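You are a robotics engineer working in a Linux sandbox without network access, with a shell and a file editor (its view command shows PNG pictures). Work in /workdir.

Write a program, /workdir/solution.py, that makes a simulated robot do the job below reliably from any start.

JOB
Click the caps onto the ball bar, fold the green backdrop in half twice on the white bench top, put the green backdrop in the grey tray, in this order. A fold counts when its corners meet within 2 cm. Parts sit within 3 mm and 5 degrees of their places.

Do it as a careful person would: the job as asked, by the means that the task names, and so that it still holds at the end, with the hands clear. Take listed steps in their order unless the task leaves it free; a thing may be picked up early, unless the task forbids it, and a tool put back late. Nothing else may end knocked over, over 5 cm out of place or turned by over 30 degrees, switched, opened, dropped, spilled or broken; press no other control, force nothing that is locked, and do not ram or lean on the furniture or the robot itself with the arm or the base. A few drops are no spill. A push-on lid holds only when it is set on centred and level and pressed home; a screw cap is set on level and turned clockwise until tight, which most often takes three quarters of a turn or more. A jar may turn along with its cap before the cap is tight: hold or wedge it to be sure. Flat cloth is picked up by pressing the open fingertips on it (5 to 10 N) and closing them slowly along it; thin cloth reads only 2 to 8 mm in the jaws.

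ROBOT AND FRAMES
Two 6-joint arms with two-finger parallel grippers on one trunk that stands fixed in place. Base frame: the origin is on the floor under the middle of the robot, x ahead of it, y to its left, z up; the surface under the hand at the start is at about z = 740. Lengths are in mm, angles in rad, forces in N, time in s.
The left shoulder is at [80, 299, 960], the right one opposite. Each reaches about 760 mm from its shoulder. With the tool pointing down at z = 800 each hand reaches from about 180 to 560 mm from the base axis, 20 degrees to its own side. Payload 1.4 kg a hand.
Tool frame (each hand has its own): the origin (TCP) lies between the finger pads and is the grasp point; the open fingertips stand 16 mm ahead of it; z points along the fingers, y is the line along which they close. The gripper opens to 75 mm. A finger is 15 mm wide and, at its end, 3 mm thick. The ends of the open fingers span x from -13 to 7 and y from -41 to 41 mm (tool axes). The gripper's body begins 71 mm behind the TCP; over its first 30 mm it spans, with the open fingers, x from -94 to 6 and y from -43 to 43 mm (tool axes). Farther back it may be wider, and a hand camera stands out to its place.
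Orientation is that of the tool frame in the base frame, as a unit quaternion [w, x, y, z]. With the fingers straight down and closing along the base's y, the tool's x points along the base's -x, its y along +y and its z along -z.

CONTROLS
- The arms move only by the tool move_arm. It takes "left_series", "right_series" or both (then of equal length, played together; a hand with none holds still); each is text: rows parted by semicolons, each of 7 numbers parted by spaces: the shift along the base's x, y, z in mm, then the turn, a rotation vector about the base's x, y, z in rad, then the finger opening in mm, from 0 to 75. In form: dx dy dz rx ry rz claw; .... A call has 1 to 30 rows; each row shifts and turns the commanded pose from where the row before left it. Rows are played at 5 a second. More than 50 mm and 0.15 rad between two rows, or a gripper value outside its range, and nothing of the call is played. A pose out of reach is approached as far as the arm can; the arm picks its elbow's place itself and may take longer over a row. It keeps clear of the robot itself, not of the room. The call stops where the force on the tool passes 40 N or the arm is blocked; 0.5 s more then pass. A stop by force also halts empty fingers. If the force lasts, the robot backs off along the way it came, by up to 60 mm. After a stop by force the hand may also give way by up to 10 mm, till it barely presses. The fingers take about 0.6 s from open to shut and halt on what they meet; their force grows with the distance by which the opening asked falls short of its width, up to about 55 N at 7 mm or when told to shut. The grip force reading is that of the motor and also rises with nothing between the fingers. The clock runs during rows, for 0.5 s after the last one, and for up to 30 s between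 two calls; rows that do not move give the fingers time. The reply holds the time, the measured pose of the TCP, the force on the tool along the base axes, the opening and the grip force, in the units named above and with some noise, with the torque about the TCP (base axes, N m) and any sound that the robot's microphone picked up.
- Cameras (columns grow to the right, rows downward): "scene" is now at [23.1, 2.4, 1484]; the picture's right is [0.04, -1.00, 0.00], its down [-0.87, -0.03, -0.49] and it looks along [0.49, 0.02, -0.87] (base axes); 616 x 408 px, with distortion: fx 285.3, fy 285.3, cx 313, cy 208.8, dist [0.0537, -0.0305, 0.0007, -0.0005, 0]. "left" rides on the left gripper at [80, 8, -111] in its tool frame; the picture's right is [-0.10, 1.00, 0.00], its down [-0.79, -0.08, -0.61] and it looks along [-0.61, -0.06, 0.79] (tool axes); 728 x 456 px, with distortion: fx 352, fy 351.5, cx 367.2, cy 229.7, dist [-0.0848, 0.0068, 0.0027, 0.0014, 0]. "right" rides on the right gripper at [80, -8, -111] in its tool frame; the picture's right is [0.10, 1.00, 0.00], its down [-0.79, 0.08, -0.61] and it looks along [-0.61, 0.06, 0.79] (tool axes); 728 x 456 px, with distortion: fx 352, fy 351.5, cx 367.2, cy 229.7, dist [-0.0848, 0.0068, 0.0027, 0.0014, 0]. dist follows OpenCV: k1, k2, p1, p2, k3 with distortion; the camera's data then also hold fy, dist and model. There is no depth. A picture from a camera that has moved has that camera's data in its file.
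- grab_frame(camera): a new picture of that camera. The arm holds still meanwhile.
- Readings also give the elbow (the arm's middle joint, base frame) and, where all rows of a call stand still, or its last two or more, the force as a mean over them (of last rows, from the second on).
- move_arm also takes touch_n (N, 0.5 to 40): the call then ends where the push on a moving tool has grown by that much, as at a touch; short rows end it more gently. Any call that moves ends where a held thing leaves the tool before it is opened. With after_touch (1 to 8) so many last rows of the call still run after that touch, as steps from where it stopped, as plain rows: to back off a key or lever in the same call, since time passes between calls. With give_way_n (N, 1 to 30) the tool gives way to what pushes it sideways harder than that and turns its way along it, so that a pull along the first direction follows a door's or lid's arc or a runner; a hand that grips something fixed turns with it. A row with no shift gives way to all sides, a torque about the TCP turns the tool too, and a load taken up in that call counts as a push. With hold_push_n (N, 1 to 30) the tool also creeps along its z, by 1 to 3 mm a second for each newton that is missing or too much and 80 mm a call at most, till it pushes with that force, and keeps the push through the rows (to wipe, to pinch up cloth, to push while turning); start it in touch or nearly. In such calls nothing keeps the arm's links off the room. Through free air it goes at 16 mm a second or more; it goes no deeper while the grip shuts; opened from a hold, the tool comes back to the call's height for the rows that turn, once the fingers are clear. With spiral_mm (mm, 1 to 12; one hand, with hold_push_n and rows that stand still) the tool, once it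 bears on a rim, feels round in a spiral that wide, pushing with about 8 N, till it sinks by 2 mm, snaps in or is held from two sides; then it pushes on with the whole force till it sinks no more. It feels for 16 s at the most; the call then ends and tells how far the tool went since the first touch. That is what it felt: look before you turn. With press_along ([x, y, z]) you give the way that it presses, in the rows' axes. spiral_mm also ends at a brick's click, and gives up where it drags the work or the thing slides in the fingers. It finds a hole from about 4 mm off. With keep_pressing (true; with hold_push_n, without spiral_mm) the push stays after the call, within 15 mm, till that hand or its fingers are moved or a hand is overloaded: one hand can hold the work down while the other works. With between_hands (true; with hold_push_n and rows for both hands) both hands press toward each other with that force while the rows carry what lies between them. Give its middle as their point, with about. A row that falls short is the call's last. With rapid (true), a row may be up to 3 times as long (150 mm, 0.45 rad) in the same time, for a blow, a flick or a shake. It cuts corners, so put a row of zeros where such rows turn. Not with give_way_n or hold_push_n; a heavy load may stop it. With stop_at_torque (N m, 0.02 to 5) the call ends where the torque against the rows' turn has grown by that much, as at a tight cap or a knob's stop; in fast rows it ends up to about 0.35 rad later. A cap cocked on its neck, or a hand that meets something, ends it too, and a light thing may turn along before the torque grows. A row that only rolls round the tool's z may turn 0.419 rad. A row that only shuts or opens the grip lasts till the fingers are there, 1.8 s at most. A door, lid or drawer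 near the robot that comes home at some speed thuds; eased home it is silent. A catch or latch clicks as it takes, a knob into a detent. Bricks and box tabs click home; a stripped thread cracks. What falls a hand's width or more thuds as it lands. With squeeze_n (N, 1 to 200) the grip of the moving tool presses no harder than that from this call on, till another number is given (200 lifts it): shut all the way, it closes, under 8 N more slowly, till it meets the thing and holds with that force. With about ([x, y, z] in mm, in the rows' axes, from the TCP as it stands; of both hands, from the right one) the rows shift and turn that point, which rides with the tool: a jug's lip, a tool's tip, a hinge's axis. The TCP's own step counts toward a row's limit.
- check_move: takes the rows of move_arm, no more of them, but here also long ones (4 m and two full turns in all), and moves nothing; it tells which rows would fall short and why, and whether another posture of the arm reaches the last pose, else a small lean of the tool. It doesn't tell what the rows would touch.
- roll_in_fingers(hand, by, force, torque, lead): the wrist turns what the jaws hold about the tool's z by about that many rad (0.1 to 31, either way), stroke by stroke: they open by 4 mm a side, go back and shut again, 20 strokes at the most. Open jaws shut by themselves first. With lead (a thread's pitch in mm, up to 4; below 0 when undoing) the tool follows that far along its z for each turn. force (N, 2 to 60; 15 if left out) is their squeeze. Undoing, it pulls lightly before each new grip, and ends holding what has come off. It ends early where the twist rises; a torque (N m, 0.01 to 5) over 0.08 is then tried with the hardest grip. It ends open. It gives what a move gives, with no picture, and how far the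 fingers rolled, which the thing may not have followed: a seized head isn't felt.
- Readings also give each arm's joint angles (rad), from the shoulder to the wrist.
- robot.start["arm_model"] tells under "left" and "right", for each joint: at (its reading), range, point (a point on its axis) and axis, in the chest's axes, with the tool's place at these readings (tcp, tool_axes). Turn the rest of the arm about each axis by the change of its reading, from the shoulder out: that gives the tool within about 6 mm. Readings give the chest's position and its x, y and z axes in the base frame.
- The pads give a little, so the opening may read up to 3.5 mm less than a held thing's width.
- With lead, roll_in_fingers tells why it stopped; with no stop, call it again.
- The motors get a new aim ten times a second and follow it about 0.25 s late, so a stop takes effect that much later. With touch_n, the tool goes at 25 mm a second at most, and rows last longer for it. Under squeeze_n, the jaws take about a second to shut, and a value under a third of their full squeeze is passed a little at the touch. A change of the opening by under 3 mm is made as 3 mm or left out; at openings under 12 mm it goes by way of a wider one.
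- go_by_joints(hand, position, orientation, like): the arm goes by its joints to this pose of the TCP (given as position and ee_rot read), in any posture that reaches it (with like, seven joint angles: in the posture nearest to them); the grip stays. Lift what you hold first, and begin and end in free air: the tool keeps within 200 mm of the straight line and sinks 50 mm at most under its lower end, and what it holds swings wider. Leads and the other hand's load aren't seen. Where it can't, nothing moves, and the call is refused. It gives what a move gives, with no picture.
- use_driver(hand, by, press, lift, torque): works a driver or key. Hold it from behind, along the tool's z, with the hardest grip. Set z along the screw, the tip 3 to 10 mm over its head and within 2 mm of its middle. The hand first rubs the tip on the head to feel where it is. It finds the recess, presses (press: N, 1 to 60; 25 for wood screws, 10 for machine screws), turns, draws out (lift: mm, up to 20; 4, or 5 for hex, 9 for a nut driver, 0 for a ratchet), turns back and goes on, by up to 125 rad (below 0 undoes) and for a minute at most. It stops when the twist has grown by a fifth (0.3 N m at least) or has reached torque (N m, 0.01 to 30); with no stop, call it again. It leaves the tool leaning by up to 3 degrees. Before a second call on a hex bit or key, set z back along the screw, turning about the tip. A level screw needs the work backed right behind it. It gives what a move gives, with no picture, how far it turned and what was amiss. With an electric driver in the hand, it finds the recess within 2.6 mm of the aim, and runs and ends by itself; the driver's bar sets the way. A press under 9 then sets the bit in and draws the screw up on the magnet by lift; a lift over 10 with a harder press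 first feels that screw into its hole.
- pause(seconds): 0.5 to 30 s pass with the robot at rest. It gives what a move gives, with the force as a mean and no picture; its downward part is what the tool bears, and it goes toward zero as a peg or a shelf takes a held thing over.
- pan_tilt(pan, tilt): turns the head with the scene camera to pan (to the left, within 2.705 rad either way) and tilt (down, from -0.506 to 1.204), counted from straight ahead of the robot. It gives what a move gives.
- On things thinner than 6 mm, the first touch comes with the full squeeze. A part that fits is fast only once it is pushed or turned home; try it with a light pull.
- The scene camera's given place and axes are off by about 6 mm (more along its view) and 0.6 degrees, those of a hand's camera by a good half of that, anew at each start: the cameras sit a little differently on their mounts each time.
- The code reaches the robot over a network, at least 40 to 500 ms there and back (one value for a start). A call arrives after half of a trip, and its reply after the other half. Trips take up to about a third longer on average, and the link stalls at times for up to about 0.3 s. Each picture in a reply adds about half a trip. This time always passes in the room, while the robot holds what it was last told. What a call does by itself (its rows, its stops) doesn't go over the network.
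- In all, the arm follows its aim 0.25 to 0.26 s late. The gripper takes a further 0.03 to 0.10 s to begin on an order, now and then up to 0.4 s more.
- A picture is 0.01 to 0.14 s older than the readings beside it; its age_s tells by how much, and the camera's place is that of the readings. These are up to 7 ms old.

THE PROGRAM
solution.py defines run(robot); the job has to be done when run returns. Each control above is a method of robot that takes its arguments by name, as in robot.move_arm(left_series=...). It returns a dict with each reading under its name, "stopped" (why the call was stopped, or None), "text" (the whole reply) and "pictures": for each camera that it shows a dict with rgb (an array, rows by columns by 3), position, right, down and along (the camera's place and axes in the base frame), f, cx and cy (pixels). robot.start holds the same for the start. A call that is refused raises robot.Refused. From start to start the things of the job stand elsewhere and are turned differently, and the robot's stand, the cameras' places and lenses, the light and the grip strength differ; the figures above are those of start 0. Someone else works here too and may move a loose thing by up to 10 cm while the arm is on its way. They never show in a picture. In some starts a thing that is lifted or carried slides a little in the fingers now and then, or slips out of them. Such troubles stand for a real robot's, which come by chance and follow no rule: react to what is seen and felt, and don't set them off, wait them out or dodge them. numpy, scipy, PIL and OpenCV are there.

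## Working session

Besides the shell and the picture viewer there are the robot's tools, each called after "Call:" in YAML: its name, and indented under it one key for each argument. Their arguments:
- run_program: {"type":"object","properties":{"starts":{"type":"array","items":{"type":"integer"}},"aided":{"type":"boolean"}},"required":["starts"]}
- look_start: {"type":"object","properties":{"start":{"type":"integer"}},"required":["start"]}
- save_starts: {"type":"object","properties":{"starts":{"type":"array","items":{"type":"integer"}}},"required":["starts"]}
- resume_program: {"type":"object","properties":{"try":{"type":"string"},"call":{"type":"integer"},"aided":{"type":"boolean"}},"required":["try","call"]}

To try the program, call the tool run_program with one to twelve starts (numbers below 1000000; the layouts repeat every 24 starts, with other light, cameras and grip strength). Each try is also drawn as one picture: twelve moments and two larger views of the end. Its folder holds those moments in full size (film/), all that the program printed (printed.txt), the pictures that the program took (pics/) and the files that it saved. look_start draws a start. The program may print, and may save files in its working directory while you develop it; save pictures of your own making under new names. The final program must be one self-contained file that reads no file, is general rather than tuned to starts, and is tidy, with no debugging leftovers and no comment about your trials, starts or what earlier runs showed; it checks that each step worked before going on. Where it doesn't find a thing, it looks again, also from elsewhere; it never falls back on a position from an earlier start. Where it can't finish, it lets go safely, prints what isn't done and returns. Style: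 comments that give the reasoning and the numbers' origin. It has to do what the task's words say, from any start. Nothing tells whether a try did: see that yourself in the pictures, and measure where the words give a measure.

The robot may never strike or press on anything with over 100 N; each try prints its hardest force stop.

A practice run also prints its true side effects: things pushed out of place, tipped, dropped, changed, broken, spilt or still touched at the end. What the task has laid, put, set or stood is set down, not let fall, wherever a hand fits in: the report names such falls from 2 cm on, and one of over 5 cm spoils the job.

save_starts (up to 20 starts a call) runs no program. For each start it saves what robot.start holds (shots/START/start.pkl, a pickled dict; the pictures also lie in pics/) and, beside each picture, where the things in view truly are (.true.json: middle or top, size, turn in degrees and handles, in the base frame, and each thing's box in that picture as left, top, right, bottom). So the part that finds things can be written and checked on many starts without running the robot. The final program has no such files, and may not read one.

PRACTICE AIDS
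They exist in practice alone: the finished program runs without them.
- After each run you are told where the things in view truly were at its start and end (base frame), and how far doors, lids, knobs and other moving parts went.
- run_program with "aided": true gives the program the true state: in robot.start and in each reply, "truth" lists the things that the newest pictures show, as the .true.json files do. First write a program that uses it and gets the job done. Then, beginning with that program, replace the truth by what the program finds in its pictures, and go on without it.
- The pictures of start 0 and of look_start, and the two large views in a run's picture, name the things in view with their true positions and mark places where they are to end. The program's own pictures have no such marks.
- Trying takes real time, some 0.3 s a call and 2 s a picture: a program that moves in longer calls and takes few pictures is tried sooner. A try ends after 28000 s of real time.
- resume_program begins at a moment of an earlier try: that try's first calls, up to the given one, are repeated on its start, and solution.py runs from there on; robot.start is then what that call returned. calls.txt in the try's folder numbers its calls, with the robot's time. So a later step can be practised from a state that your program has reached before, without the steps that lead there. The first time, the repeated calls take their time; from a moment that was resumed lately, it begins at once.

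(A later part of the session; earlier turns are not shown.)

```bash
cd /workdir; cat xdev.py; cat x22.py; echo ------; cat x23.py; echo -----; cat x28.py; cat sn.sh lg.sh
```

```text
#DEV helpers appended to experiments
import pickle,sys,time
np.set_printoptions(precision=2,suppress=True,linewidth=190)
_f=None
def P(*a):
    global _f
    if _f is None:_f=open('log.txt','w')
    print(*a,file=_f,flush=True)
def T(rig,name): return [t for t in rig.reply.get('truth',[]) if t['name']==name]
def view_pose(cal,hand,target,axes,dist,off=20):
    """tool pose with target at distance dist on the ray `off` degrees from tool z"""
    m=cal.mount[hand][0];ray=np.array([-np.sin(off*DEG),-0.05*SIDE[hand],np.cos(off*DEG)])
    return np.asarray(target,float)-axes@(m+dist*ray),axes
def quick_cal(rig,hands=('left','right')):
    cal=rig.calibration
    for h in SIDE: cal.mount[h]=fit_mount(View(h,rig.robot.start['pictures'][h]))[0]
    bar=np.array(T(rig,'ball bar')[0]['centre']);cal.set_landmark('bar',[bar[0],bar[1],0],[.5,.5,.003])
    park=PARK
    for h in hands:
        o='left' if h=='right' else 'right'
        rig.swing({o:rig.arms[o].angles(park[o])})
        az=heading(bar-arm_root(h))
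        L=[(0,10,0,330),(50,0,20,300),(-50,0,-20,300),(0,22,0,290),(30,20,-15,260),(-30,20,15,260),(60,15,25,270),(-60,15,-25,270),(0,0,0,250)] if h=='left' else [(0,35,0,420),(-30,30,20,400),(20,40,-10,380),(-50,20,35,400),(0,50,0,360)]
        for y,l,s,d in L:
            pose=view_pose(cal,h,bar,tool_axes(az+y*DEG,l*DEG,s*DEG),d)
            q,sp=cal.motor_angles(h,pose)
            if sp<10 or pose[0][2]<850 or (q<JOINT_LOW+.1).any() or (q>JOINT_HIGH-.1).any():P('skip',h,y,l,s,sp,pose[0]);continue
            rig.swing({h:q});v=rig.look(h);ok=cal.see_bar(v);P(h,ok,np.array(getattr(v,'bar_fit',0)),cal.x[cal.INDEX[h][:6]]/DEG)
    rig.swing({h:rig.arms[h].angles(park[h]) for h in SIDE})
def dump(rig,name='state.pkl',**more):
    pickle.dump((rig.calibration.__dict__,{h:{k:v for k,v in a.__dict__.items() if k!='calibration'} for h,a in rig.arms.items()},more),open(name,'wb'))
def restore(robot,path):
    rig=Rig(robot);d=pickle.load(open(path,'rb'));rig.calibration.__dict__.update(d[0])
    for h in SIDE:rig.arms[h].__dict__.update(d[1][h])
    rig.note(robot.start);rig.more=d[2] if len(d)>2 else {};return rig
def cloth(rig):
    c=T(rig,'green backdrop');return np.array(c[0]['own_corners']) if c else None
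def st(rig,tag,hands=SIDE):
    c=T(rig,'green backdrop')
    P(tag,'t',rig.reply['time'],*[f"{h[0]} {rig.arms[h].pose[0].round(1)} e{(rig.arms[h].pose[0]-rig.arms[h].target[0]).round(1)} F{rig.arms[h].force} w{rig.arms[h].width}" for h in hands],c and (np.array(c[0].get('own_corners')).astype(int).tolist(),c[0].get('top_z'),c[0].get('lies_open')))
def tip_pose(p,R):
    "pose whose lowest fingertip corner is at height p.z, tip centre over p"
    low=min((R@[x,0,16])[2] for x in(-7,7));c=R@[0,0,16];return np.array([p[0]-c[0],p[1]-c[1],p[2]-low]),R
def lines(rig,ways,step=15,opening=None,hold=1):
    hs=list(ways);here={h:rig.arms[h].target for h in hs};paths={h:[] for h in hs}
    for k in range(len(ways[hs[0]])):
        n=int(max(max(np.linalg.norm(ways[h][k][0]-here[h][0]),300*np.linalg.norm(turn_between(here[h][1],ways[h][k][1]))) for h in hs)/step)+1
        for h in hs:
            paths[h]+=[rig.arms[h].angles(blend(here[h],ways[h][k],(i+1)/n)) for i in range(n)];here[h]=ways[h][k]
    rig.follow({h:p+p[-1:]*hold for h,p in paths.items()},opening)
def pinch(rig,poses,w,F=9):
    rig.swing({h:rig.arms[h].angles(shifted(p,60*UP)) for h,p in poses.items()},opening=w)
    lines(rig,{h:[shifted(p,12*UP)] for h,p in poses.items()})
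    lines(rig,{h:[shifted(p,5*UP)] for h,p in poses.items()},step=4)
    for h in poses:rig.settle(h,shifted(poses[h],5*UP),within=1.2)
    lines(rig,{h:[p] for h,p in poses.items()},step=3)
    rows={}
    for h in poses:
        a=rig.arms[h];e=a.give(-F*UP)
        rows[h]=[a.step_to(a.goal,w,e*t) for t in(.5,1,1)]
    rig.play(rows);st(rig,'press',poses)
    rig.play({h:[np.r_[np.zeros(6),x] for x in list(np.arange(w-4,11,-4))+[0,0,0]] for h in poses})
    for h in poses:rig.arms[h].opening=0
    st(rig,'shut',poses)
PARK={'left':(np.array([330,440,1000.]),tool_axes(25*DEG,15*DEG)),'right':(np.array([330,-440,1000.]),tool_axes(-25*DEG,15*DEG))}
def park(rig):rig.swing({h:rig.arms[h].angles(PARK[h]) for h in SIDE})
def pics(rig,*c):
    for x in c:rig.look(x)
_note=Rig.note
KNOWN=('time','left_','right_','chest','head pan','truth')
def note(self,reply):
    _note(self,reply)
    extra=[l[:260] for l in reply['text'].splitlines() if not l.startswith(KNOWN) and 'joints allow' not in l]
    if extra:P('  REPLY',reply['time'],extra)
    for h,a in self.arms.items():
        d=(inverse(h,*a.told)[0]-a.q)/DEG
        if getattr(self,'watch',0) and np.abs(d).max()>2.5:P('  OFF',reply['time'],h,d)
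    return reply
Rig.note=note
def cloth_cal(rig):
    cal=rig.calibration;C=cloth(rig);cal.set_landmark('cloth',C[:,:2]+[1,-1],3.0);mid=C.mean(0)
    v=rig.look('scene');P('scene',cal.see_bar(v),cal.see_cloth(v),getattr(v,'cloth_fit',0))
    for h in SIDE:
        s=SIDE[h];n=C[0 if s>0 else 1];f=C[3 if s>0 else 2]
        for tgt,y,l,sd,d in[(mid,0,10,0,330),(mid,-90*s,20,0,330),((n+f)/2,-90*s,0,0,300),(n,-90*s,0,0,220),(n,-20*s,0,0,220),(f,0,30,0,220),(mid,-45*s,25,0,300)]:
            pose=view_pose(cal,h,tgt,turn_about(1,-(l if abs(y)==90 else 0)*DEG)@tool_axes(y*DEG,(0 if abs(y)==90 else l)*DEG,sd*DEG),d,off=15)
            q,sp=cal.motor_angles(h,pose)
            if sp<10 or pose[0][2]<820 or (q<JOINT_LOW+.1).any() or (q>JOINT_HIGH-.1).any() or (pose[0]+pose[1]@[87,0,-120])[0]<195:P('skip',h,y,l,sp,pose[0]);continue
            rig.swing({h:q});v=rig.look(h);pre=v.pose;k=cal.see_cloth(v);ok=cal.see_bar(v)
            P(h,y,l,k,np.array(getattr(v,'cloth_fit',0)),ok,np.array(getattr(v,'bar_fit',0)),'moved',v.pose[0]-pre[0],turn_between(pre[1],v.pose[1])/DEG,cal.x[cal.INDEX[h][:6]]/DEG)
        rig.swing({h:rig.arms[h].angles(PARK[h])})
    P(cal.cloth-C[:,:2],cal.bar)
def press_pose(p,R,w):
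    low=min((R@[x,y,16])[2] for x in(-7,7) for y in(-w/2,w/2));c=R@[0,0,16];return np.array([p[0]-c[0],p[1]-c[1],p[2]-low]),R
def pinch1(rig,poses,w,F=7,rate=4,first=True):
    if first:rig.swing({h:rig.arms[h].angles(shifted(p,50*UP)) for h,p in poses.items()},opening=w)
    lines(rig,{h:[shifted(p,14*UP)] for h,p in poses.items()},opening=w)
    lines(rig,{h:[shifted(p,7*UP)] for h,p in poses.items()},step=4)
    for h in poses:rig.settle(h,shifted(poses[h],7*UP),within=1.0)
    lines(rig,{h:[shifted(p,-2*UP)] for h,p in poses.items()},step=3)
    rows={};out={}
    for h in poses:
        a=rig.arms[h];e=a.give(-F*UP)
        rows[h]=[a.step_to(a.goal,w,e*t) for t in(.5,1,1)]
    rig.play(rows)
    for h in poses:a=rig.arms[h];out[h]=[a.pose[0]-poses[h][0],turn_between(poses[h][1],a.pose[1])/DEG,a.force[2]]
    ws=list(np.arange(w-rate,11,-rate))
    try:rig.play({h:[np.r_[0,0,.05*(-1)**i,0,0,0,x] for i,x in enumerate(ws+ws[-1:]*(len(ws)%2))] for h in poses})
    except Stopped as e:P('STOP',e)
    pics(rig,*poses)
    try:rig.grip({h:0 for h in poses},rows=1)
    except Stopped as e:P('STOP2',e)
    for h in poses:a=rig.arms[h];a.opening=0;out[h]+=[a.pose[0]-poses[h][0],a.width]
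    return out

def pinch2(rig,poses,w,F=6,first=True):
    if first:rig.swing({h:rig.arms[h].angles(shifted(p,50*UP)) for h,p in poses.items()},opening=w)
    lines(rig,{h:[shifted(p,16*UP),shifted(p,12*UP),shifted(p,9*UP)] for h,p in poses.items()},opening=w)
    for h in poses:rig.settle(h,shifted(poses[h],9*UP),within=1.8,tries=2)
    rows={}
    for h in poses:
        a=rig.arms[h];rows[h]=[a.step_to(a.angles(shifted(poses[h],z*UP)),w) for z in(6,3,0)];e=a.give(-F*UP)
        rows[h]+=[a.step_to(a.goal,w,e*t) for t in(.5,1,1)]
    rig.play(rows);st(rig,'press',poses)
    for h in poses:
        a=rig.arms[h];dz=a.pose[0][2]-poses[h][0][2];a.goal=a.angles(shifted(poses[h],dz*UP));e=a.give(-F*UP)
        ws=list(np.arange(w-4,0,-4))+[0,0,0]
        rows[h]=[a.rows_to(a.goal+a.lead+e*(1+.01*(-1)**i),x) for i,x in enumerate(ws)]
    try:rig.play(rows)
    except Stopped as e:P('STOP',e);rig.grip({h:0 for h in poses},rows=1)
    st(rig,'shut',poses)
def edge_pinch(rig,h,edge,d,R,bite=22,gap=9,F=8,tilt=2,sweep=1,first=True,pic=False,rate=3.5):
    a=rig.arms[h];w=bite+gap;R=turn(tilt*DEG*np.cross(d,UP))@R
    pose=press_pose(raised(edge+(bite-w/2)*d,740),R,w)
    if first:rig.swing({h:a.angles(shifted(pose,50*UP))},opening=w)
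    lines(rig,{h:[shifted(pose,16*UP),shifted(pose,12*UP),shifted(pose,9*UP)]},opening=w)
    rig.settle(h,shifted(pose,9*UP),within=1.2,tries=3)
    rows=[a.step_to(a.angles(shifted(pose,z*UP)),w) for z in(6,3,0)];e=a.give(-F*UP)
    rig.play({h:rows+[a.step_to(a.goal,w,e*t) for t in(.5,1,1)]})
    out=[a.pose[0]-pose[0],turn_between(pose[1],a.pose[1])@np.cross(d,UP)/DEG,a.force[2]]
    if pic:rig.look(h)
    pose=shifted(pose,(a.pose[0][2]-pose[0][2])*UP)
    ws=list(np.arange(w-rate,11,-rate))
    rows=[a.step_to(a.angles(shifted(pose,(sweep+.01)*d*(w-x+2*rate)/2)),x,e) for x in ws]
    try:rig.play({h:rows})
    except Stopped as x:out+=['S']
    if pic:rig.look(h)
    try:rig.grip({h:0},rows=1)
    except Stopped as x:out+=['S2']
    out+=[(a.pose[0]-pose[0])@d,'w',a.width]
    return out,shifted(pose,d*sweep*w/2)
def unpinch(rig,poses,outs,w,F=4,rate=4,sweep=1):
    rows={}
    for h,p in poses.items():
        a=rig.arms[h];rows[h]=[a.step_to(a.angles(p),0)];e=a.give(-F*UP);rows[h]+=[a.step_to(a.goal,0,e)]*1
    rig.play(rows);st(rig,'touch',poses)
    for h,p in poses.items():
        a=rig.arms[h];e=a.give(-F*UP)
        rows[h]=[a.step_to(a.angles(shifted(p,(sweep+.01)*outs[h]*min(x+rate,w)/2)),x,e) for x in list(np.arange(8,w,rate))+[w]]
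    rig.play(rows)
def top_pinch(rig,poses,w,F=11,first=True,rate=4,end=None):
    if first:rig.swing({h:rig.arms[h].angles(shifted(p,50*UP)) for h,p in poses.items()},opening=w)
    lines(rig,{h:[shifted(p,16*UP),shifted(p,12*UP),shifted(p,9*UP)] for h,p in poses.items()},opening=w)
    for h in poses:rig.settle(h,shifted(poses[h],9*UP),within=1.2,tries=3)
    rows={}
    for h in poses:
        a=rig.arms[h];rows[h]=[a.step_to(a.angles(shifted(poses[h],z*UP)),w) for z in(6,3,0)];e=a.give(-F*UP)
        rows[h]+=[a.step_to(a.goal,w,e*t) for t in(.5,1,1)]
    rig.play(rows);st(rig,'press',poses)
    cmd={h:inverse(h,*rig.arms[h].told)[0] for h in poses}
    for x in list(np.linspace(w,15,int(round((w-15)/8))+1)[1:])+[0]:
        try:rig.play({h:[np.r_[np.zeros(6),x]] for h in poses})
        except Stopped:rig.play({h:[rig.arms[h].rows_to(cmd[h],x)] for h in poses})
    for h in poses:rig.arms[h].opening=0
    st(rig,'shut',poses);P([rig.reply[h+'_finger_force'] for h in poses])
def variant(L):
    import os
    n=int(open('/workdir/cnt').read()) if os.path.exists('/workdir/cnt') else 0
    open('/workdir/cnt','w').write(str(n+1));P('VARIANT',n,L[n%len(L)]);return L[n%len(L)]
def tipat(p,R):
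    low=min((R@[x,y,16])[2] for x in(-7,7) for y in(-4,4));c=R@[0,0,16];return np.array([p[0]-c[0],p[1]-c[1],p[2]-low]),R
def RR(lean,side,yaw=0):return turn_about(2,yaw)@turn_about(0,side*DEG)@turn_about(1,-lean*DEG)@np.diag([-1.,1,-1])
def tip(a):return a.pose[0]+16*a.pose[1][:,2]
def edge_pinches(rig,spec,bite=20,gap=8,F=8,thick=1.7,first=True,pic=False,lead=0,rate=4):
    "spec {hand:(edge point, inward dir, R)}; inner finger stays put"
    w=bite+gap;poses={}
    for h,(edge,d,R) in spec.items():
        poses[h]=press_pose(raised(edge+(bite-w/2)*d,740),turn((thick/w+1*DEG)*np.cross(d,UP))@R,w)
    if first:rig.swing({h:rig.arms[h].angles(shifted(p,50*UP)) for h,p in poses.items()},opening=w)
    lines(rig,{h:[shifted(p,18*UP),shifted(p,14*UP),shifted(p,11*UP)] for h,p in poses.items()},opening=w)
    for h in poses:rig.settle(h,shifted(poses[h],11*UP),within=1.2,tries=3)
    rows={}
    for h in poses:
        a=rig.arms[h];rows[h]=[a.step_to(a.angles(shifted(poses[h],z*UP)),w) for z in(7,3,0)];e=a.give(-F*UP)
        rows[h]+=[a.step_to(a.goal,w,e*t) for t in(.5,1,1)]
    rig.play(rows)
    if pic:pics(rig,*poses)
    for h in poses:
        a=rig.arms[h];d=spec[h][1];P('press',h,a.pose[0]-poses[h][0],'tilt',turn_between(poses[h][1],a.pose[1])@np.cross(d,UP)/DEG,a.force[2])
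        poses[h]=shifted(poses[h],(a.pose[0][2]-poses[h][0][2])*UP)
    p0={h:rig.arms[h].pose[0] for h in poses}
    ws=list(np.arange(w-rate,11,-rate))+[0,0]
    for attempt in range(3):
        rows={}
        for h in poses:
            a=rig.arms[h];d=spec[h][1];e=a.give(-F*UP+lead*d)
            rows[h]=[a.step_to(a.angles(shifted(poses[h],d*(w-max(x-rate,4))/2)),x,e) for x in ws]
        try:rig.play(rows);break
        except Stopped:ws=[0,0]
    for h in poses:a=rig.arms[h];P('shut',h,'inner moved',(a.pose[0]-p0[h])@spec[h][1]-(w-a.width)/2,'w',a.width,rig.reply[h+'_finger_force'])
    if pic:pics(rig,*poses)
    return {h:shifted(poses[h],spec[h][1]*(w-4)/2) for h in poses}
def RY(yaw,out=0,fwd=0):return turn_about(1,-fwd*DEG)@tool_axes(yaw*DEG,out*DEG)
def run(robot):
    off=variant([4,2,6])
    rig=restore(robot,'/workdir/runs/017_start0/state.pkl');cal=rig.calibration
    C=cloth(rig);w=40;L=308
    u=unit(C[2]+C[3]-C[0]-C[1]);u[2]=0;v=np.cross(UP,u);yaw=heading(u)
    def R(h,lean,yaw=0):return turn_about(1,-lean*DEG)@tool_axes(yaw-SIDE[h]*np.pi/2)
    g={h:raised(C[0 if h=='left' else 1]+(L/2+off)*u-SIDE[h]*v*14) for h in SIDE}
    top_pinch(rig,{h:press_pose(g[h],R(h,0,yaw),w) for h in SIDE},w)
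    span=np.linalg.norm(rig.arms['left'].pose[0]-rig.arms['right'].pose[0])-2;y0=62;x0=352
    def at(x,z,lean):return {h:tip_pose(np.array([x,y0+SIDE[h]*span/2,741+z]),R(h,lean)) for h in SIDE}
    def go(*W,step=20):lines(rig,{h:[w[h] for w in W] for h in SIDE},step=step)
    lines(rig,{h:[shifted(rig.arms[h].target,30*UP)] for h in SIDE})
    go(at(x0+L/2,L/2,20),at(x0+L/2+30,L/2+20,22));rig.note(robot.pause(seconds=1));st(rig,'hang')
    C=cloth(rig);P(*[np.linalg.norm(C-tip(rig.arms[h]),axis=1).round() for h in SIDE])
    go(at(x0+L/2+20,L/2,22),at(x0+L/2-55,L/2-45,22),step=10);st(rig,'ramp')
    go(at(x0+25,28,25))
    go(at(x0,8,35),step=10);st(rig,'down')
    rig.grip({h:30 for h in SIDE},rows=1)
    lines(rig,{h:[shifted(rig.arms[h].target,np.array([-25,0,25.])),shifted(rig.arms[h].target,np.array([-25,0,90.]))] for h in SIDE})
    park(rig);rig.note(robot.pause(seconds=.5));st(rig,'end');dump(rig);pics(rig,'scene')
------
def run(robot):
    zr,side=variant([(45,0),(80,20)])
    rig=restore(robot,'/workdir/runs/042_start0/state.pkl');cal=rig.calibration
    r=rig.arms['right'];w=55;yr=-38
    pose=press_pose(np.array([425,yr,741.]),RR(8,0),w)
    rig.swing({'right':r.angles(shifted(pose,70*UP))},opening=w);pics(rig,'right')
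    top_pinch(rig,{'right':pose},w,12,first=False);pics(rig,'right')
    def go(*W,step=15):lines(rig,{'right':[tipat(np.array([x,y,741+z]),RR(8,s)) for x,y,z,s in W]},step=step)
    go((425,yr-20,12,side),(422,-120,zr,side));st(rig,'a',['right']);pics(rig,'right','scene')
    go((418,-230,zr,side));st(rig,'b',['right']);pics(rig,'right','scene')
    go((414,-320,zr,side));st(rig,'c',['right']);pics(rig,'scene')
    go((412,-390,20,side),(412,-425,8,side));st(rig,'d',['right'])
    rig.grip({'right':30},rows=1)
    lines(rig,{'right':[shifted(r.target,np.array([0,-10,10.])),shifted(r.target,np.array([0,-10,100.]))]});st(rig,'up',[]);pics(rig,'right')
    park(rig);pics(rig,'scene')
-----
def run(robot):
    bite=20
    rig=restore(robot,'/workdir/runs/048_start0/state.pkl');cal=rig.calibration
    C=cloth(rig);r=rig.arms['right'];l=rig.arms['left'];v=unit(C[0]+C[3]-C[1]-C[2]);v[2]=0;u=np.cross(v,UP);yaw=heading(u)/DEG
    A=raised(C[0]-153*u);B=raised(C[1]-153*u);M=(A+B)/2
    edge_pinches(rig,{'left':(B+12*v,u,RY(yaw-90,10))},bite,pic=True)
    path=[tipat(B+12*v+bite*u+25*UP,RY(yaw-90,10))]
    for t in np.linspace(0,1,13)[1:-1]:
        a=np.pi*t;path.append(tipat(M+bite*u-175*np.cos(a)*v+np.sin(a)*(70*u+110*UP)+20*UP,RY(yaw-90+180*t,10)))
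    path+=[tipat(A-12*v+bite*u+20*UP,RY(yaw+90,12)),tipat(A-12*v+bite*u+6*UP,RY(yaw+90,12,30))]
    lines(rig,{'left':path[:7]},step=25);pics(rig,'scene')
    lines(rig,{'left':path[7:]},step=25);pics(rig,'left');st(rig,'down',['left'])
    rig.grip({'left':25},rows=1)
    lines(rig,{'left':[shifted(l.target,np.array([-20,0,20.])),shifted(l.target,np.array([-20,0,100.]))]});pics(rig,'left')
    park(rig);rig.note(robot.pause(seconds=.5));st(rig,'end',[]);dump(rig,A=A,M=M,u=u);pics(rig,'scene')
#!/bin/bash
# sn.sh N cols scale pattern: logs + montage of the newest N runs
ds=$(ls -d runs/* | tail -$1); for d in $ds; do echo $d; grep -v "'taken'" $d/log.txt | cut -c1-${W:-240}; done
python3 mont.py v/a.png ${2:-4} ${3:-0.5} $(for d in $ds; do ls $d/pics/*.png | grep -v /000_ | grep -E "${4:-.}" | tail -${K:-100}; done)
#!/bin/bash
# lg.sh N [pattern]: compact logs of the newest N runs
for d in $(ls -d runs/* | tail -$1); do echo $d; grep -E "${2:-.}" $d/log.txt | grep -v "'taken'" | sed -E 's/ F\[[^]]*\]//g; s/([0-9])\.([] ])/\1\2/g; s/([0-9])\.0([], ])/\1\2/g; s/([0-9]\.[0-9])[0-9]{3,}/\1/g; s/np.float64//g; s/ +/ /g' | cut -c1-${W:-260}; done
```

```bash
cd /workdir; cat src/b_vision.py
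```

```text
# --------------------------------------------------------------------------------------
# Pictures
# --------------------------------------------------------------------------------------

# Straight pieces of the open left gripper's outline, clockwise as its camera sees them:
# start and end in tool axes, triangulated from pictures of the open and shut fingers.
# The right gripper is its mirror image.
FINGER_OUTLINE = np.array([
    [-38.6, -60.5, -60.6, 6.3, -60.2, -60.9], [7.2, -60.4, -51.3, 7.1, -44.5, -13.1],
    [7.2, -43.1, -8.6, 7.0, -39.4, 13.4], [6.7, -38.9, 15.4, 6.6, -37.0, 14.6],
    [-9.7, -38.4, 17.1, -54.5, -40.1, -38.1], [0.1, -19.1, -68.7, 0.1, 0.9, -68.7],
    [7.1, 7.9, -62.1, 6.2, 25.2, -61.6], [-38.8, 38.0, -29.1, -2.3, 35.8, 10.3],
    [6.8, 37.4, 14.6, 7.1, 38.8, 14.7], [7.1, 39.5, 12.6, 7.1, 43.4, -8.7],
    [7.2, 44.3, -12.9, 7.4, 58.3, -46.6], [6.9, 59.6, -51.2, 6.7, 59.8, -65.5],
    [3.6, 61.2, -67.4, -33.0, 61.1, -67.4]]).reshape(-1, 2, 3)
# A finger is a tapering plate. For some z: the x of its back edge and its thickness.
# Its front edge is at x = 7 throughout.
FINGER_SECTIONS = [(16, -7, 3), (6, -17, 4.5), (-6, -28, 6), (-20, -41, 10), (-32, -53, 15),
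                   (-42, -66, 19), (-52, -94, 24), (-70, -94, 24)]
BLUR_SHRINK = 0.5  # px by which glare from the white bench eats into a dark or red outline


def gripper_parts(opening):
    """Convex pieces, in tool axes, that cover what a hand camera sees of its own gripper."""
    parts = [grid((-60, 6), (-62, 62), (-68, -100))]
    for s in (1, -1):
        for pair in ((0, 2), (2, 5), (5, 7)):
            sections = [FINGER_SECTIONS[i] for i in pair]
            parts.append(np.vstack([grid((max(x, -66), 7.5), s * (opening / 2 + np.array([0, t])), [z])
                                    for z, x, t in sections]))
        parts.append(grid((-30, 7), s * (opening / 2 + np.array([-36, 25])), (-61, -76)))
    return parts


def grown(mask, pixels):
    disc = cv2.getStructuringElement(cv2.MORPH_ELLIPSE, (2 * pixels + 1,) * 2)
    return cv2.dilate(mask.astype(np.uint8), disc) > 0


class View:
    """One picture with its lens model and the best estimate of the camera's pose."""

    def __init__(self, camera, picture):
        self.camera = camera
        self.rgb = np.asarray(picture["rgb"])
        self.focal = np.array([picture["f"], picture.get("fy", picture["f"])], float)
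        self.centre = np.array([picture["cx"], picture["cy"]], float)
        self.dist = np.array(picture.get("dist", np.zeros(5)), float)
        u, _, v = np.linalg.svd(np.array([picture[k] for k in ("right", "down", "along")], float).T)
        self.read_pose = (np.array(picture["position"], float), u @ v)
        self.pose = self.read_pose
        self.hidden = np.zeros(self.rgb.shape[:2], bool)
        r, g, b = cv2.split(cv2.GaussianBlur(self.rgb.astype(np.float32) / 255, (0, 0), 0.8))
        # Each field is high inside the kind of thing it is named for.
        self.field = {"red": r - np.maximum(g, b), "green": g - np.maximum(r, b),
                      "dark": -np.maximum(r, np.maximum(g, b)), "white": np.minimum(r, np.minimum(g, b))}
        # Ratios do not change with the light; the 0.1 keeps grain in black things out.
        self.red = self.field["red"] > 0.3 * (r + 0.1)
        self.green = self.field["green"] > 0.14 * (g + 0.1)

    def flat(self, points, pose=None):
        """Undistorted image coordinates (x / z, y / z) of points in space."""
        position, axes = self.pose if pose is None else pose
        local = (points - position) @ axes
        return local[..., :2] / np.maximum(local[..., 2:], 1.0)

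    def distort(self, flat):
        k1, k2, p1, p2, k3 = self.dist
        x, y = np.moveaxis(flat, -1, 0)
        r = np.minimum(x * x + y * y, 2.0)  # the polynomial folds back outside the picture
        gain = 1 + r * (k1 + r * (k2 + r * k3))
        skew = np.minimum(1, 2.0 / (x * x + y * y + 1e-9))
        bent = np.stack([x * gain + skew * (2 * p1 * x * y + p2 * (3 * x * x + y * y)),
                         y * gain + skew * (2 * p2 * x * y + p1 * (x * x + 3 * y * y))], -1)
        return np.clip(bent * self.focal + self.centre, -5000, 5000)

    def pixels(self, points, pose=None):
        return self.distort(self.flat(points, pose))

    def on_plane(self, pixels, z):
        """Where the rays through these pixels meet the level z."""
        pixels = np.asarray(pixels, float)
        flat = (pixels - self.centre) / self.focal
        for _ in range(8):
            flat = flat + (pixels - self.distort(flat)) / self.focal
        ray = np.concatenate([flat, np.ones_like(flat[..., :1])], -1) @ self.pose[1].T
        return self.pose[0] + ray * (z - self.pose[0][2]) / np.minimum(ray[..., 2:], -0.02)

    @staticmethod
    def sample(image, pixels, outside):
        """The image's values at the nearest pixels."""
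        x, y = np.moveaxis(np.rint(pixels).astype(int), -1, 0)
        inside = (x >= 0) & (y >= 0) & (x < image.shape[1]) & (y < image.shape[0])
        return np.where(inside, image[y * inside, x * inside], outside)

    def sees(self, points):
        return ~self.sample(self.hidden, self.pixels(points), True)

    def cover(self, bodies, pose=None, grow=0):
        """The mask of the pixels that these convex bodies (clouds of points) cover."""
        mask = np.zeros(self.hidden.shape, np.uint8)
        for body in bodies:
            rim = self.outline(body, pose, gap=6, whole=True)[1]
            if len(rim):
                cv2.fillPoly(mask, [np.rint(rim).astype(np.int32)], 1)
        return grown(mask, grow)

    def outline(self, body, pose=None, gap=4, whole=False):
        """Points along a convex body's silhouette, with their pixels and outward normals."""
        pose = self.pose if pose is None else pose
        depth = (body - pose[0]) @ pose[1][:, 2]
        body, depth = body[depth > 10], depth[depth > 10]
        if len(body) < 3:
            return np.zeros((0, 3)), np.zeros((0, 2)), np.zeros((0, 2))
        flat = self.flat(body, pose)
        hull = cv2.convexHull(flat.astype(np.float32), returnPoints=False)[:, 0]
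        a, b = hull, np.roll(hull, -1)
        run = np.r_[0, np.cumsum(np.linalg.norm(flat[b] - flat[a], axis=1))]
        spots = np.linspace(0, run[-1], int(min(run[-1] * self.focal[0] / gap, 500)) + 8, endpoint=False)
        if whole:
            spots = np.union1d(spots, run[:-1])
        k = np.clip(np.searchsorted(run, spots, "right") - 1, 0, len(a) - 1)
        a, b, t = a[k], b[k], (spots - run[k]) / (run[k + 1] - run[k] + 1e-12)
        t = t * depth[a] / (t * depth[a] + (1 - t) * depth[b])
        points = body[a] + t[:, None] * (body[b] - body[a])
        here = self.flat(points, pose)
        pixels = self.distort(here)
        tangent = unit(self.distort(here + 1e-3 * unit(flat[b] - flat[a])) - pixels)
        return points, pixels, tangent[:, ::-1] * [1, -1]

    def find_edges(self, kind, pixels, normals, reach, hidden):
        """The steepest fall of a field along each normal: its pixel, and the fall over 2 px."""
        if not len(pixels):
            return pixels, np.zeros(0)
        steps = np.arange(-reach - 1.5, reach + 1.6, 0.5)
        spots = (pixels[:, None] + steps[:, None] * normals[:, None]).astype(np.float32)
        profile = cv2.remap(self.field[kind], spots[..., 0], spots[..., 1], cv2.INTER_LINEAR,
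                            borderMode=cv2.BORDER_REPLICATE)
        blind = self.sample(hidden, spots, True)
        fall = np.where(blind[:, :-4] | blind[:, 4:], 0, profile[:, :-4] - profile[:, 4:])
        k, rows = fall[:, 1:-1].argmax(1) + 1, np.arange(len(fall))
        before, peak, after = fall[rows, k - 1], fall[rows, k], fall[rows, k + 1]
        is_peak = (np.minimum(before, after) > 0) & (peak >= np.maximum(before, after))
        offset = steps[k + 2] + is_peak * 0.25 * (before - after) / np.minimum(before - 2 * peak + after, -1e-6)
        return pixels + offset[:, None] * normals, peak * is_peak


def robust_step(misfit, x, prior, step, scale, noise=1.5):
    """Gauss-Newton steps on pixel misfits with Cauchy weights, with a zero-mean prior on x.

    `prior` is an information matrix. Neighbouring edge points err together, hence a noise
    of 1.5 px although each is found to 0.3 px. Gives x, its information and the misfits.
    """
    for _ in range(3):
        r, jacobian = slopes(misfit, x, step)
        weighted = jacobian.T / (1 + (r / scale) ** 2) / noise ** 2
        information = weighted @ jacobian + prior
        x = x - np.linalg.solve(information, weighted @ r + prior @ x)
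    return x, information, misfit(x)


def nudged(pose, x):
    """A pose shifted by x[:3] and turned by x[3:6], both along its parent's axes."""
    return pose[0] + x[:3], turn(x[3:6]) @ pose[1]


POSE_STEP = np.array([0.1] * 3 + [3e-4] * 3)


def nominal_mount(hand):
    """A hand camera's pose in tool axes as the robot reports it."""
    s = SIDE[hand]
    along = unit([-0.6094, -0.0597 * s, 0.7906])
    right = unit(np.cross([-0.7869, -0.0771 * s, -0.6123], along))
    return np.array([80.5, 7.7 * s, -110.8]), np.c_[right, np.cross(along, right), along]


def fit_mount(view):
    """The camera's true pose in tool axes, from the outline of the fully open fingers."""
    s, nominal = SIDE[view.camera], nominal_mount(view.camera)
    ends = FINGER_OUTLINE * [1, s, 1]
    counts = np.clip(np.linalg.norm(ends[:, 1] - ends[:, 0], axis=1) / 4, 3, 14).astype(int)
    points = np.vstack([np.linspace(a, b, n) for (a, b), n in zip(ends, counts)])
    pixels = view.pixels(points, nominal)
    ahead = view.pixels(points + 0.01 * np.repeat(ends[:, 1] - ends[:, 0], counts, 0), nominal)
    normals = s * unit(ahead - pixels)[:, ::-1] * [1, -1]
    # The mount is some mm off, up to 30 px on the fingers: search before fitting.
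    shifts = grid(*[np.arange(-9, 9.1, 1.0)] * 3)
    trial = view.pixels(points - shifts[:, None], nominal)
    contrast = sum(w * view.sample(view.field["dark"], trial - w * 4 * normals, -0.5) for w in (1, -1))
    x = np.r_[shifts[np.clip(contrast, -0.25, 0.25).sum(1).argmax()], 0, 0, 0]
    prior = np.diag(1 / np.array([2.5] * 3 + [0.3 * DEG] * 3) ** 2)
    for reach in (6, 4, 2, 2):
        found, strength = view.find_edges("dark", view.pixels(points, nudged(nominal, x)), normals, reach,
                                          np.zeros_like(view.hidden))

        def misfit(y):
            return (((view.pixels(points, nudged(nominal, y)) - found) * normals).sum(1) + 0.65)[strength > 0.06]

        x, _, r = robust_step(misfit, x, prior, POSE_STEP, reach / 3, noise=0.7)
    return nudged(nominal, x), np.sum(np.abs(r) < 1) / len(points)


# --------------------------------------------------------------------------------------
# The ball bar and the caps, with sizes measured in calibrated pictures
# --------------------------------------------------------------------------------------

BAR_LENGTH, BAR_WIDTH, BAR_TOP = 260.0, 44.0, BENCH_Z + 17.5
BALL_SPOTS, BALL_RADIUS, BALL_Z = (-105.0, -35.0, 35.0, 105.0), 15.0, BENCH_Z + 46.5
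COLLAR_RADIUS, COLLAR_TOP = 16.0, BENCH_Z + 24.0  # the bright disc at the foot of each stem
CAP_RADIUS, CAP_LENGTH = 19.0, 50.0
SEATED_Z = BAR_TOP + CAP_LENGTH / 2


def bar_points(bar, local):
    """Points given along the bar, across it and by height, for a bar pose (x, y, heading)."""
    return np.asarray(local, float) @ turn_about(2, bar[2]).T + [bar[0], bar[1], 0]


def cap_body(centre, axis):
    """A cap's silhouette shape; both of its ends have a small bevel."""
    return np.vstack([cylinder(centre, axis, CAP_RADIUS, CAP_LENGTH - 2.5),
                      cylinder(centre, axis, CAP_RADIUS - 1.2, CAP_LENGTH - 0.5)])


def bar_bodies(bar, eye, capped):
    """(kind, points) for the convex parts of the bar that a camera at `eye` can see."""
    slab = np.vstack([grid((-a, a), (-b, b), (BENCH_Z, BAR_TOP))
                      for a, b in ((BAR_LENGTH / 2, BAR_WIDTH / 2 - 2), (BAR_LENGTH / 2 - 2, BAR_WIDTH / 2))])
    bodies = [("dark", bar_points(bar, slab))]
    for k, along in enumerate(BALL_SPOTS):
        ball, collar, seat = bar_points(bar, [[along, 0, z] for z in (BALL_Z, COLLAR_TOP - 3, SEATED_Z)])
        if k in capped:
            bodies.append(("red", cap_body(seat, UP)))
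            continue
        sight = ball - eye
        near = BALL_RADIUS ** 2 / (sight @ sight)
        bodies.append(("white", cylinder(ball - near * sight, unit(sight), BALL_RADIUS * np.sqrt(1 - near), 0)))
        bodies.append(("collar", cylinder(collar, UP, COLLAR_RADIUS, 6)))
    return bodies


def search_bar(view, poses):
    """How well each bar pose fits: dark between the balls, bright balls, bright bench around."""
    dark = [[x, y, BAR_TOP] for x in (-126, -70, 0, 70, 126) for y in (-15, 15)]
    dark += [[x, y, BAR_TOP - 4] for x in (-105, -35, 35, 105) for y in (-20, 20)]
    around = [[x, y, BENCH_Z + 8] for x in (-110, -70, 0, 70, 110) for y in (-38, 38)]
    around += [[x, y, BENCH_Z + 8] for x in (-146, 146) for y in (-12, 12)]
    c, s = np.cos(poses[:, 2:]), np.sin(poses[:, 2:])
    value = -view.field["dark"] / np.percentile(-view.field["dark"], 80)
    brightness = np.where(view.red, 1, np.clip((value - 0.35) / 0.35, 0, 1))
    brightness = np.where(view.hidden, 0.5, brightness)
    score = 0
    for local, sign in ((dark, -1), (around, 1), ([[x, 0, BALL_Z] for x in BALL_SPOTS], 1)):
        x, y, z = np.array(local, float).T
        points = np.stack([poses[:, :1] + c * x - s * y, poses[:, 1:2] + s * x + c * y, 0 * c + z], -1)
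        score = score + sign * (2 * view.sample(brightness, view.pixels(points), 0.5) - 1).mean(1) / 3
    return score


# --------------------------------------------------------------------------------------
# The cloth
# --------------------------------------------------------------------------------------

CLOTH_Z = BENCH_Z + 1.0


def raised(points, z=CLOTH_Z):
    points = np.asarray(points, float)[..., :2]
    return np.concatenate([points, np.full_like(points[..., :1], z)], -1)


def fit_line(points, scale):
    """A robust line through 2D points: a point on it, its direction and the share that fits."""
    middle, along = np.median(points, 0), unit(np.median(points[len(points) // 2:], 0) - np.median(points[:len(points) // 2], 0))
    for width in (3 * scale, scale, scale):
        weight = 1 / (1 + ((points - middle) @ [-along[1], along[0]] / width) ** 2)
        middle = weight @ points / weight.sum()
        along = np.linalg.svd((points - middle) * np.sqrt(weight)[:, None], full_matrices=False)[2][0]
    return middle, along, np.mean(np.abs((points - middle) @ [-along[1], along[0]]) < scale)


def find_corner(view, corners, k, doubt, z=CLOTH_Z, span=70.0):
    """Where corner k of a flat green polygon shows, from its two edges; None if it does not."""
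    corners = raised(corners, z)
    corner, ways = corners[k], [unit(corners[(k + d) % 4] - corners[k]) for d in (1, -1)]
    pixel_size = np.linalg.norm(corner - view.pose[0]) / view.focal[0]
    for reach in (np.clip(doubt / pixel_size, 3, 40), 3):
        lines = []
        for way, other in (ways, ways[::-1]):
            points = corner + np.linspace(max(6, 2.5 * pixel_size), span, 20)[:, None] * way
            pixels = view.pixels(points)
            normals = unit(view.pixels(points + way) - pixels)[:, ::-1] * [1, -1]
            normals *= -np.sign(((view.pixels(points + other) - pixels) * normals).sum(1))[:, None]
            found, strength = view.find_edges("green", pixels, normals, reach, view.hidden)
            good = (strength > 0.035) & view.sample(view.green, found - 3 * normals, False) \
                & (view.sample(view.field["white"], found + 3 * normals, 0) > 0.3)  # bench, not arm, beyond it
            if good.sum() < 9 or not good[:8].any():
                return None
            middle, along, share = fit_line(view.on_plane(found[good], z)[:, :2], 0.4 + 0.5 * pixel_size)
            if (share < 0.7 and reach == 3) or abs(along @ way[:2]) < 0.95:
                return None
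            lines.append((middle, along * np.sign(along @ way[:2])))
        (a, u), (b, v) = lines
        corner, ways = raised(a + u * np.linalg.solve(np.c_[u, -v], b - a)[0], z), [raised(u, 0), raised(v, 0)]
    return corner


# --------------------------------------------------------------------------------------
# Self-calibration
# --------------------------------------------------------------------------------------

class Calibration:
    """A Kalman filter over the errors of the readings and the places of fixed landmarks.

    A joint's true angle is its reading plus an offset (up to 4 degrees), a share of its
    travel, and play that depends on which way the motor pulls. Each picture of the bar, or
    of the cloth's corners, measures the camera's true pose and so corrects these.
    """

    ARM_SPREAD = np.r_[[2.5 * DEG] * 6, [0.6 * DEG] * 6, [0.08 * DEG] * 6, 1.0, 1.0, 2.0]
    USUAL_PLAY = np.array([-0.2, -0.09, -0.02, -0.1, -0.1, -0.07]) * DEG
    INDEX = {"left": np.arange(21), "right": np.arange(21, 42), "scene": np.arange(42, 48),
             "bar": np.arange(48, 51), "cloth": np.arange(51, 59)}
    VIEW_SPREAD = np.array([0.5] * 3 + [0.15 * DEG] * 3)  # what the model leaves unexplained

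    def __init__(self):
        spread = np.r_[self.ARM_SPREAD, self.ARM_SPREAD, [5.0] * 3, [0.6 * DEG] * 3, np.ones(11)]
        self.x = np.zeros(len(spread))
        self.cov = np.diag(spread ** 2)
        self.mount = {hand: nominal_mount(hand) for hand in SIDE}

    @property
    def bar(self):
        return self.x[self.INDEX["bar"]]

    @property
    def cloth(self):
        return self.x[self.INDEX["cloth"]].reshape(4, 2)

    def set_landmark(self, name, value, spread):
        i = self.INDEX[name]
        self.x[i] = np.ravel(value)
        self.cov[i, :] = self.cov[:, i] = 0
        self.cov[i, i] = np.square(spread)

    def joint_error(self, hand, q, pull, x=None):
        e = (self.x if x is None else x)[self.INDEX[hand]]
        return e[:6] + e[6:12] * (q - JOINT_MIDDLE) + (e[12:18] + self.USUAL_PLAY) * pull

    def tool_pose(self, hand, q, pull, x=None):
        position, axes = forward(hand, q + self.joint_error(hand, q, pull, x))
        return position + axes @ (self.x if x is None else x)[self.INDEX[hand][18:]], axes

    def motor_angles(self, hand, pose, pull=0.0):
        """The readings at which the tool truly has this pose, and the reach left over."""
        q, spare = inverse(hand, pose[0] - pose[1] @ self.x[self.INDEX[hand][18:]], pose[1])
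        return q - self.joint_error(hand, q - self.joint_error(hand, q, pull), pull), spare

    def camera_pose(self, view, x=None):
        if view.camera == "scene":
            e = (self.x if x is None else x)[self.INDEX["scene"]]
            position, axes = view.read_pose
            return position + axes @ e[:3], axes @ turn(e[3:])
        position, axes = self.tool_pose(view.camera, view.q, view.pull, x)
        offset, facing = self.mount[view.camera]
        return position + axes @ offset, axes @ facing

    def local_problem(self, view, landmark):
        """The view's unknowns are its camera's pose and one landmark: their slopes and spread."""
        pose = self.camera_pose(view)
        used = np.r_[self.INDEX[view.camera], self.INDEX[landmark]]

        def local(values):
            x = self.x.copy()
            x[used] = values
            position, axes = self.camera_pose(view, x)
            return np.r_[position, turn_between(pose[1], axes), x[self.INDEX[landmark]]]

        link = np.zeros((6 + len(self.INDEX[landmark]), len(self.x)))
        link[:, used] = slopes(local, self.x[used], np.full(len(used), 1e-4))[1]
        spread = link @ self.cov @ link.T
        spread[:6, :6] += np.diag(self.VIEW_SPREAD ** 2)
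        return pose, link, np.linalg.inv(spread)

    def absorb(self, link, prior, step, information):
        """Carries the solution of a view's local problem over to the whole state."""
        gain = self.cov @ link.T @ prior
        self.x = self.x + gain @ step
        self.cov = self.cov - gain @ (np.linalg.inv(prior) - np.linalg.inv(information)) @ gain.T
        self.cov = (self.cov + self.cov.T) / 2

    def see_bar(self, view, capped=(), unsure=()):
        """Fits the bar's outlines in a view and learns from them. True if they fitted.

        `capped` are the balls with a seated cap; what stands at those in `unsure` is ignored.
        """
        pose, link, prior = self.local_problem(view, "bar")
        bar = self.bar
        ignored = view.hidden | view.cover([cylinder(bar_points(bar, [BALL_SPOTS[k], 0, BALL_Z + 5]), UP, 27, 70)
                                            for k in unsure], pose)
        not_red = ignored | grown(view.red, 2)

        def edges(x, reach):
            camera, place = nudged(pose, x), bar + x[6:]
            bodies = bar_bodies(place, camera[0], capped)
            covers = [view.cover([body], camera, 2) for _, body in bodies]
            ranges = [np.linalg.norm(body.mean(0) - camera[0]) for _, body in bodies]
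            rows = []
            for i, (kind, body) in enumerate(bodies):
                if kind == "collar":
                    continue
                points, pixels, normals = view.outline(body, camera)
                keep = ~view.sample(ignored if kind == "red" else not_red, pixels, True)
                for j, (other, _) in enumerate(bodies):
                    if j not in (0, i) and (i == 0 or other == "collar" or ranges[j] < ranges[i]):
                        keep &= ~view.sample(covers[j], pixels, False)
                if kind == "white":  # a ball stands out only against the dark bar
                    keep &= view.sample(covers[0], pixels + 5 * normals, False)
                points, pixels, normals = points[keep], pixels[keep], normals[keep]
                found, strength = view.find_edges(kind, pixels, normals, reach, ignored if kind == "red" else not_red)
                local = (points - [place[0], place[1], 0]) @ turn_about(2, place[2])
                rows.append(np.c_[local, found, normals, strength, np.full(len(found), BLUR_SHRINK * (kind != "white")),
                                  np.full(len(found), kind == "red")])
            return np.vstack(rows)

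        # Start from the picture shift, within what is still uncertain, that meets most edges.
        rows = edges(np.zeros(9), 1)
        if len(rows) < 30:
            return False
        spread = np.linalg.inv(prior)
        middle = rows[:, :3].mean(0)
        _, move = slopes(lambda x: view.pixels(bar_points(bar + x[6:], middle), nudged(pose, x)), np.zeros(9),
                         np.r_[POSE_STEP, 0.1, 0.1, 3e-4])
        doubt = move @ spread @ move.T
        span = np.clip(3 * np.sqrt(np.diag(doubt)), 4, 70)
        shifts = grid(*[np.arange(-s, s + 1, 2.0) for s in span])
        spots = view.pixels(bar_points(bar, rows[:, :3]), pose) + shifts[:, None]
        sign = np.where(rows[:, 8] > 0, 1, -1)
        fall = 0
        for side in (1, -1):
            probe = spots - 3.5 * side * rows[:, 5:7]
            value = np.where(rows[:, 9] > 0, view.sample(view.field["red"], probe, np.nan),
                             sign * view.sample(view.field["dark"], probe, np.nan))
            fall = fall + side * np.where(view.sample(view.hidden, probe, True), np.nan, value)
        best = shifts[np.clip(np.nan_to_num(fall), -0.3, 0.3).sum(1).argmax()]
        x = spread @ move.T @ np.linalg.solve(doubt + np.eye(2), best)

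        for reach in (9, 6, 4, 2, 2):
            rows = edges(x, reach)
            expected, rows = len(rows), rows[rows[:, 7] > 0.08]
            if len(rows) < 25:
                return False

            def misfit(y):
                gap = view.pixels(bar_points(bar + y[6:], rows[:, :3]), nudged(pose, y)) - rows[:, 3:5]
                return (gap * rows[:, 5:7]).sum(1) - rows[:, 8]

            x, information, r = robust_step(misfit, x, prior, np.r_[POSE_STEP, 0.1, 0.1, 3e-4], reach / 3)
        view.bar_fit = (np.sum(np.abs(r) < 1.2) / expected, x @ prior @ x, expected)  #DEV
        if np.sum(np.abs(r) < 1.2) < 0.6 * expected or x @ prior @ x > 80:
            return False
        self.absorb(link, prior, x, information)
        view.pose = nudged(pose, x)
        return True

    def see_cloth(self, view):
        """Learns from the corners of the cloth while it lies open. Gives how many were used."""
        pose, link, prior = self.local_problem(view, "cloth")
        view.pose, corners, step = pose, self.cloth, np.r_[POSE_STEP, np.full(8, 0.1)]
        spread, seen = np.linalg.inv(prior), {}

        def pixels(x):
            return view.pixels(raised(corners + x[6:].reshape(4, 2)), nudged(pose, x))

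        move = slopes(lambda x: pixels(x).ravel(), np.zeros(14), step)[1].reshape(4, 2, -1)
        sizes = np.linalg.norm(raised(corners) - pose[0], axis=1) / view.focal[0]
        for k in range(4):
            doubt = 3 * np.sqrt(np.trace(move[k] @ spread @ move[k].T)) * sizes[k]
            found = find_corner(view, corners, k, doubt + 3)
            if found is not None:
                seen[k] = view.pixels(found)
        if not seen:
            return 0
        keys = list(seen)
        noise = np.hypot(0.5, 0.7 / sizes[keys])[:, None]  # px; the cloth's own corner is good to 0.7 mm

        def misfit(x):
            return ((pixels(x)[keys] - list(seen.values())) / noise).ravel()

        x, information, r = robust_step(misfit, np.zeros(14), prior, step, np.inf, noise=1.0)
        view.cloth_fit = (len(keys), x @ prior @ x + r @ r)  #DEV
        if x @ prior @ x + r @ r > 12 + 5 * len(keys):
            return 0
        self.absorb(link, prior, x, information)
        view.pose = nudged(pose, x)
        return len(keys)
```

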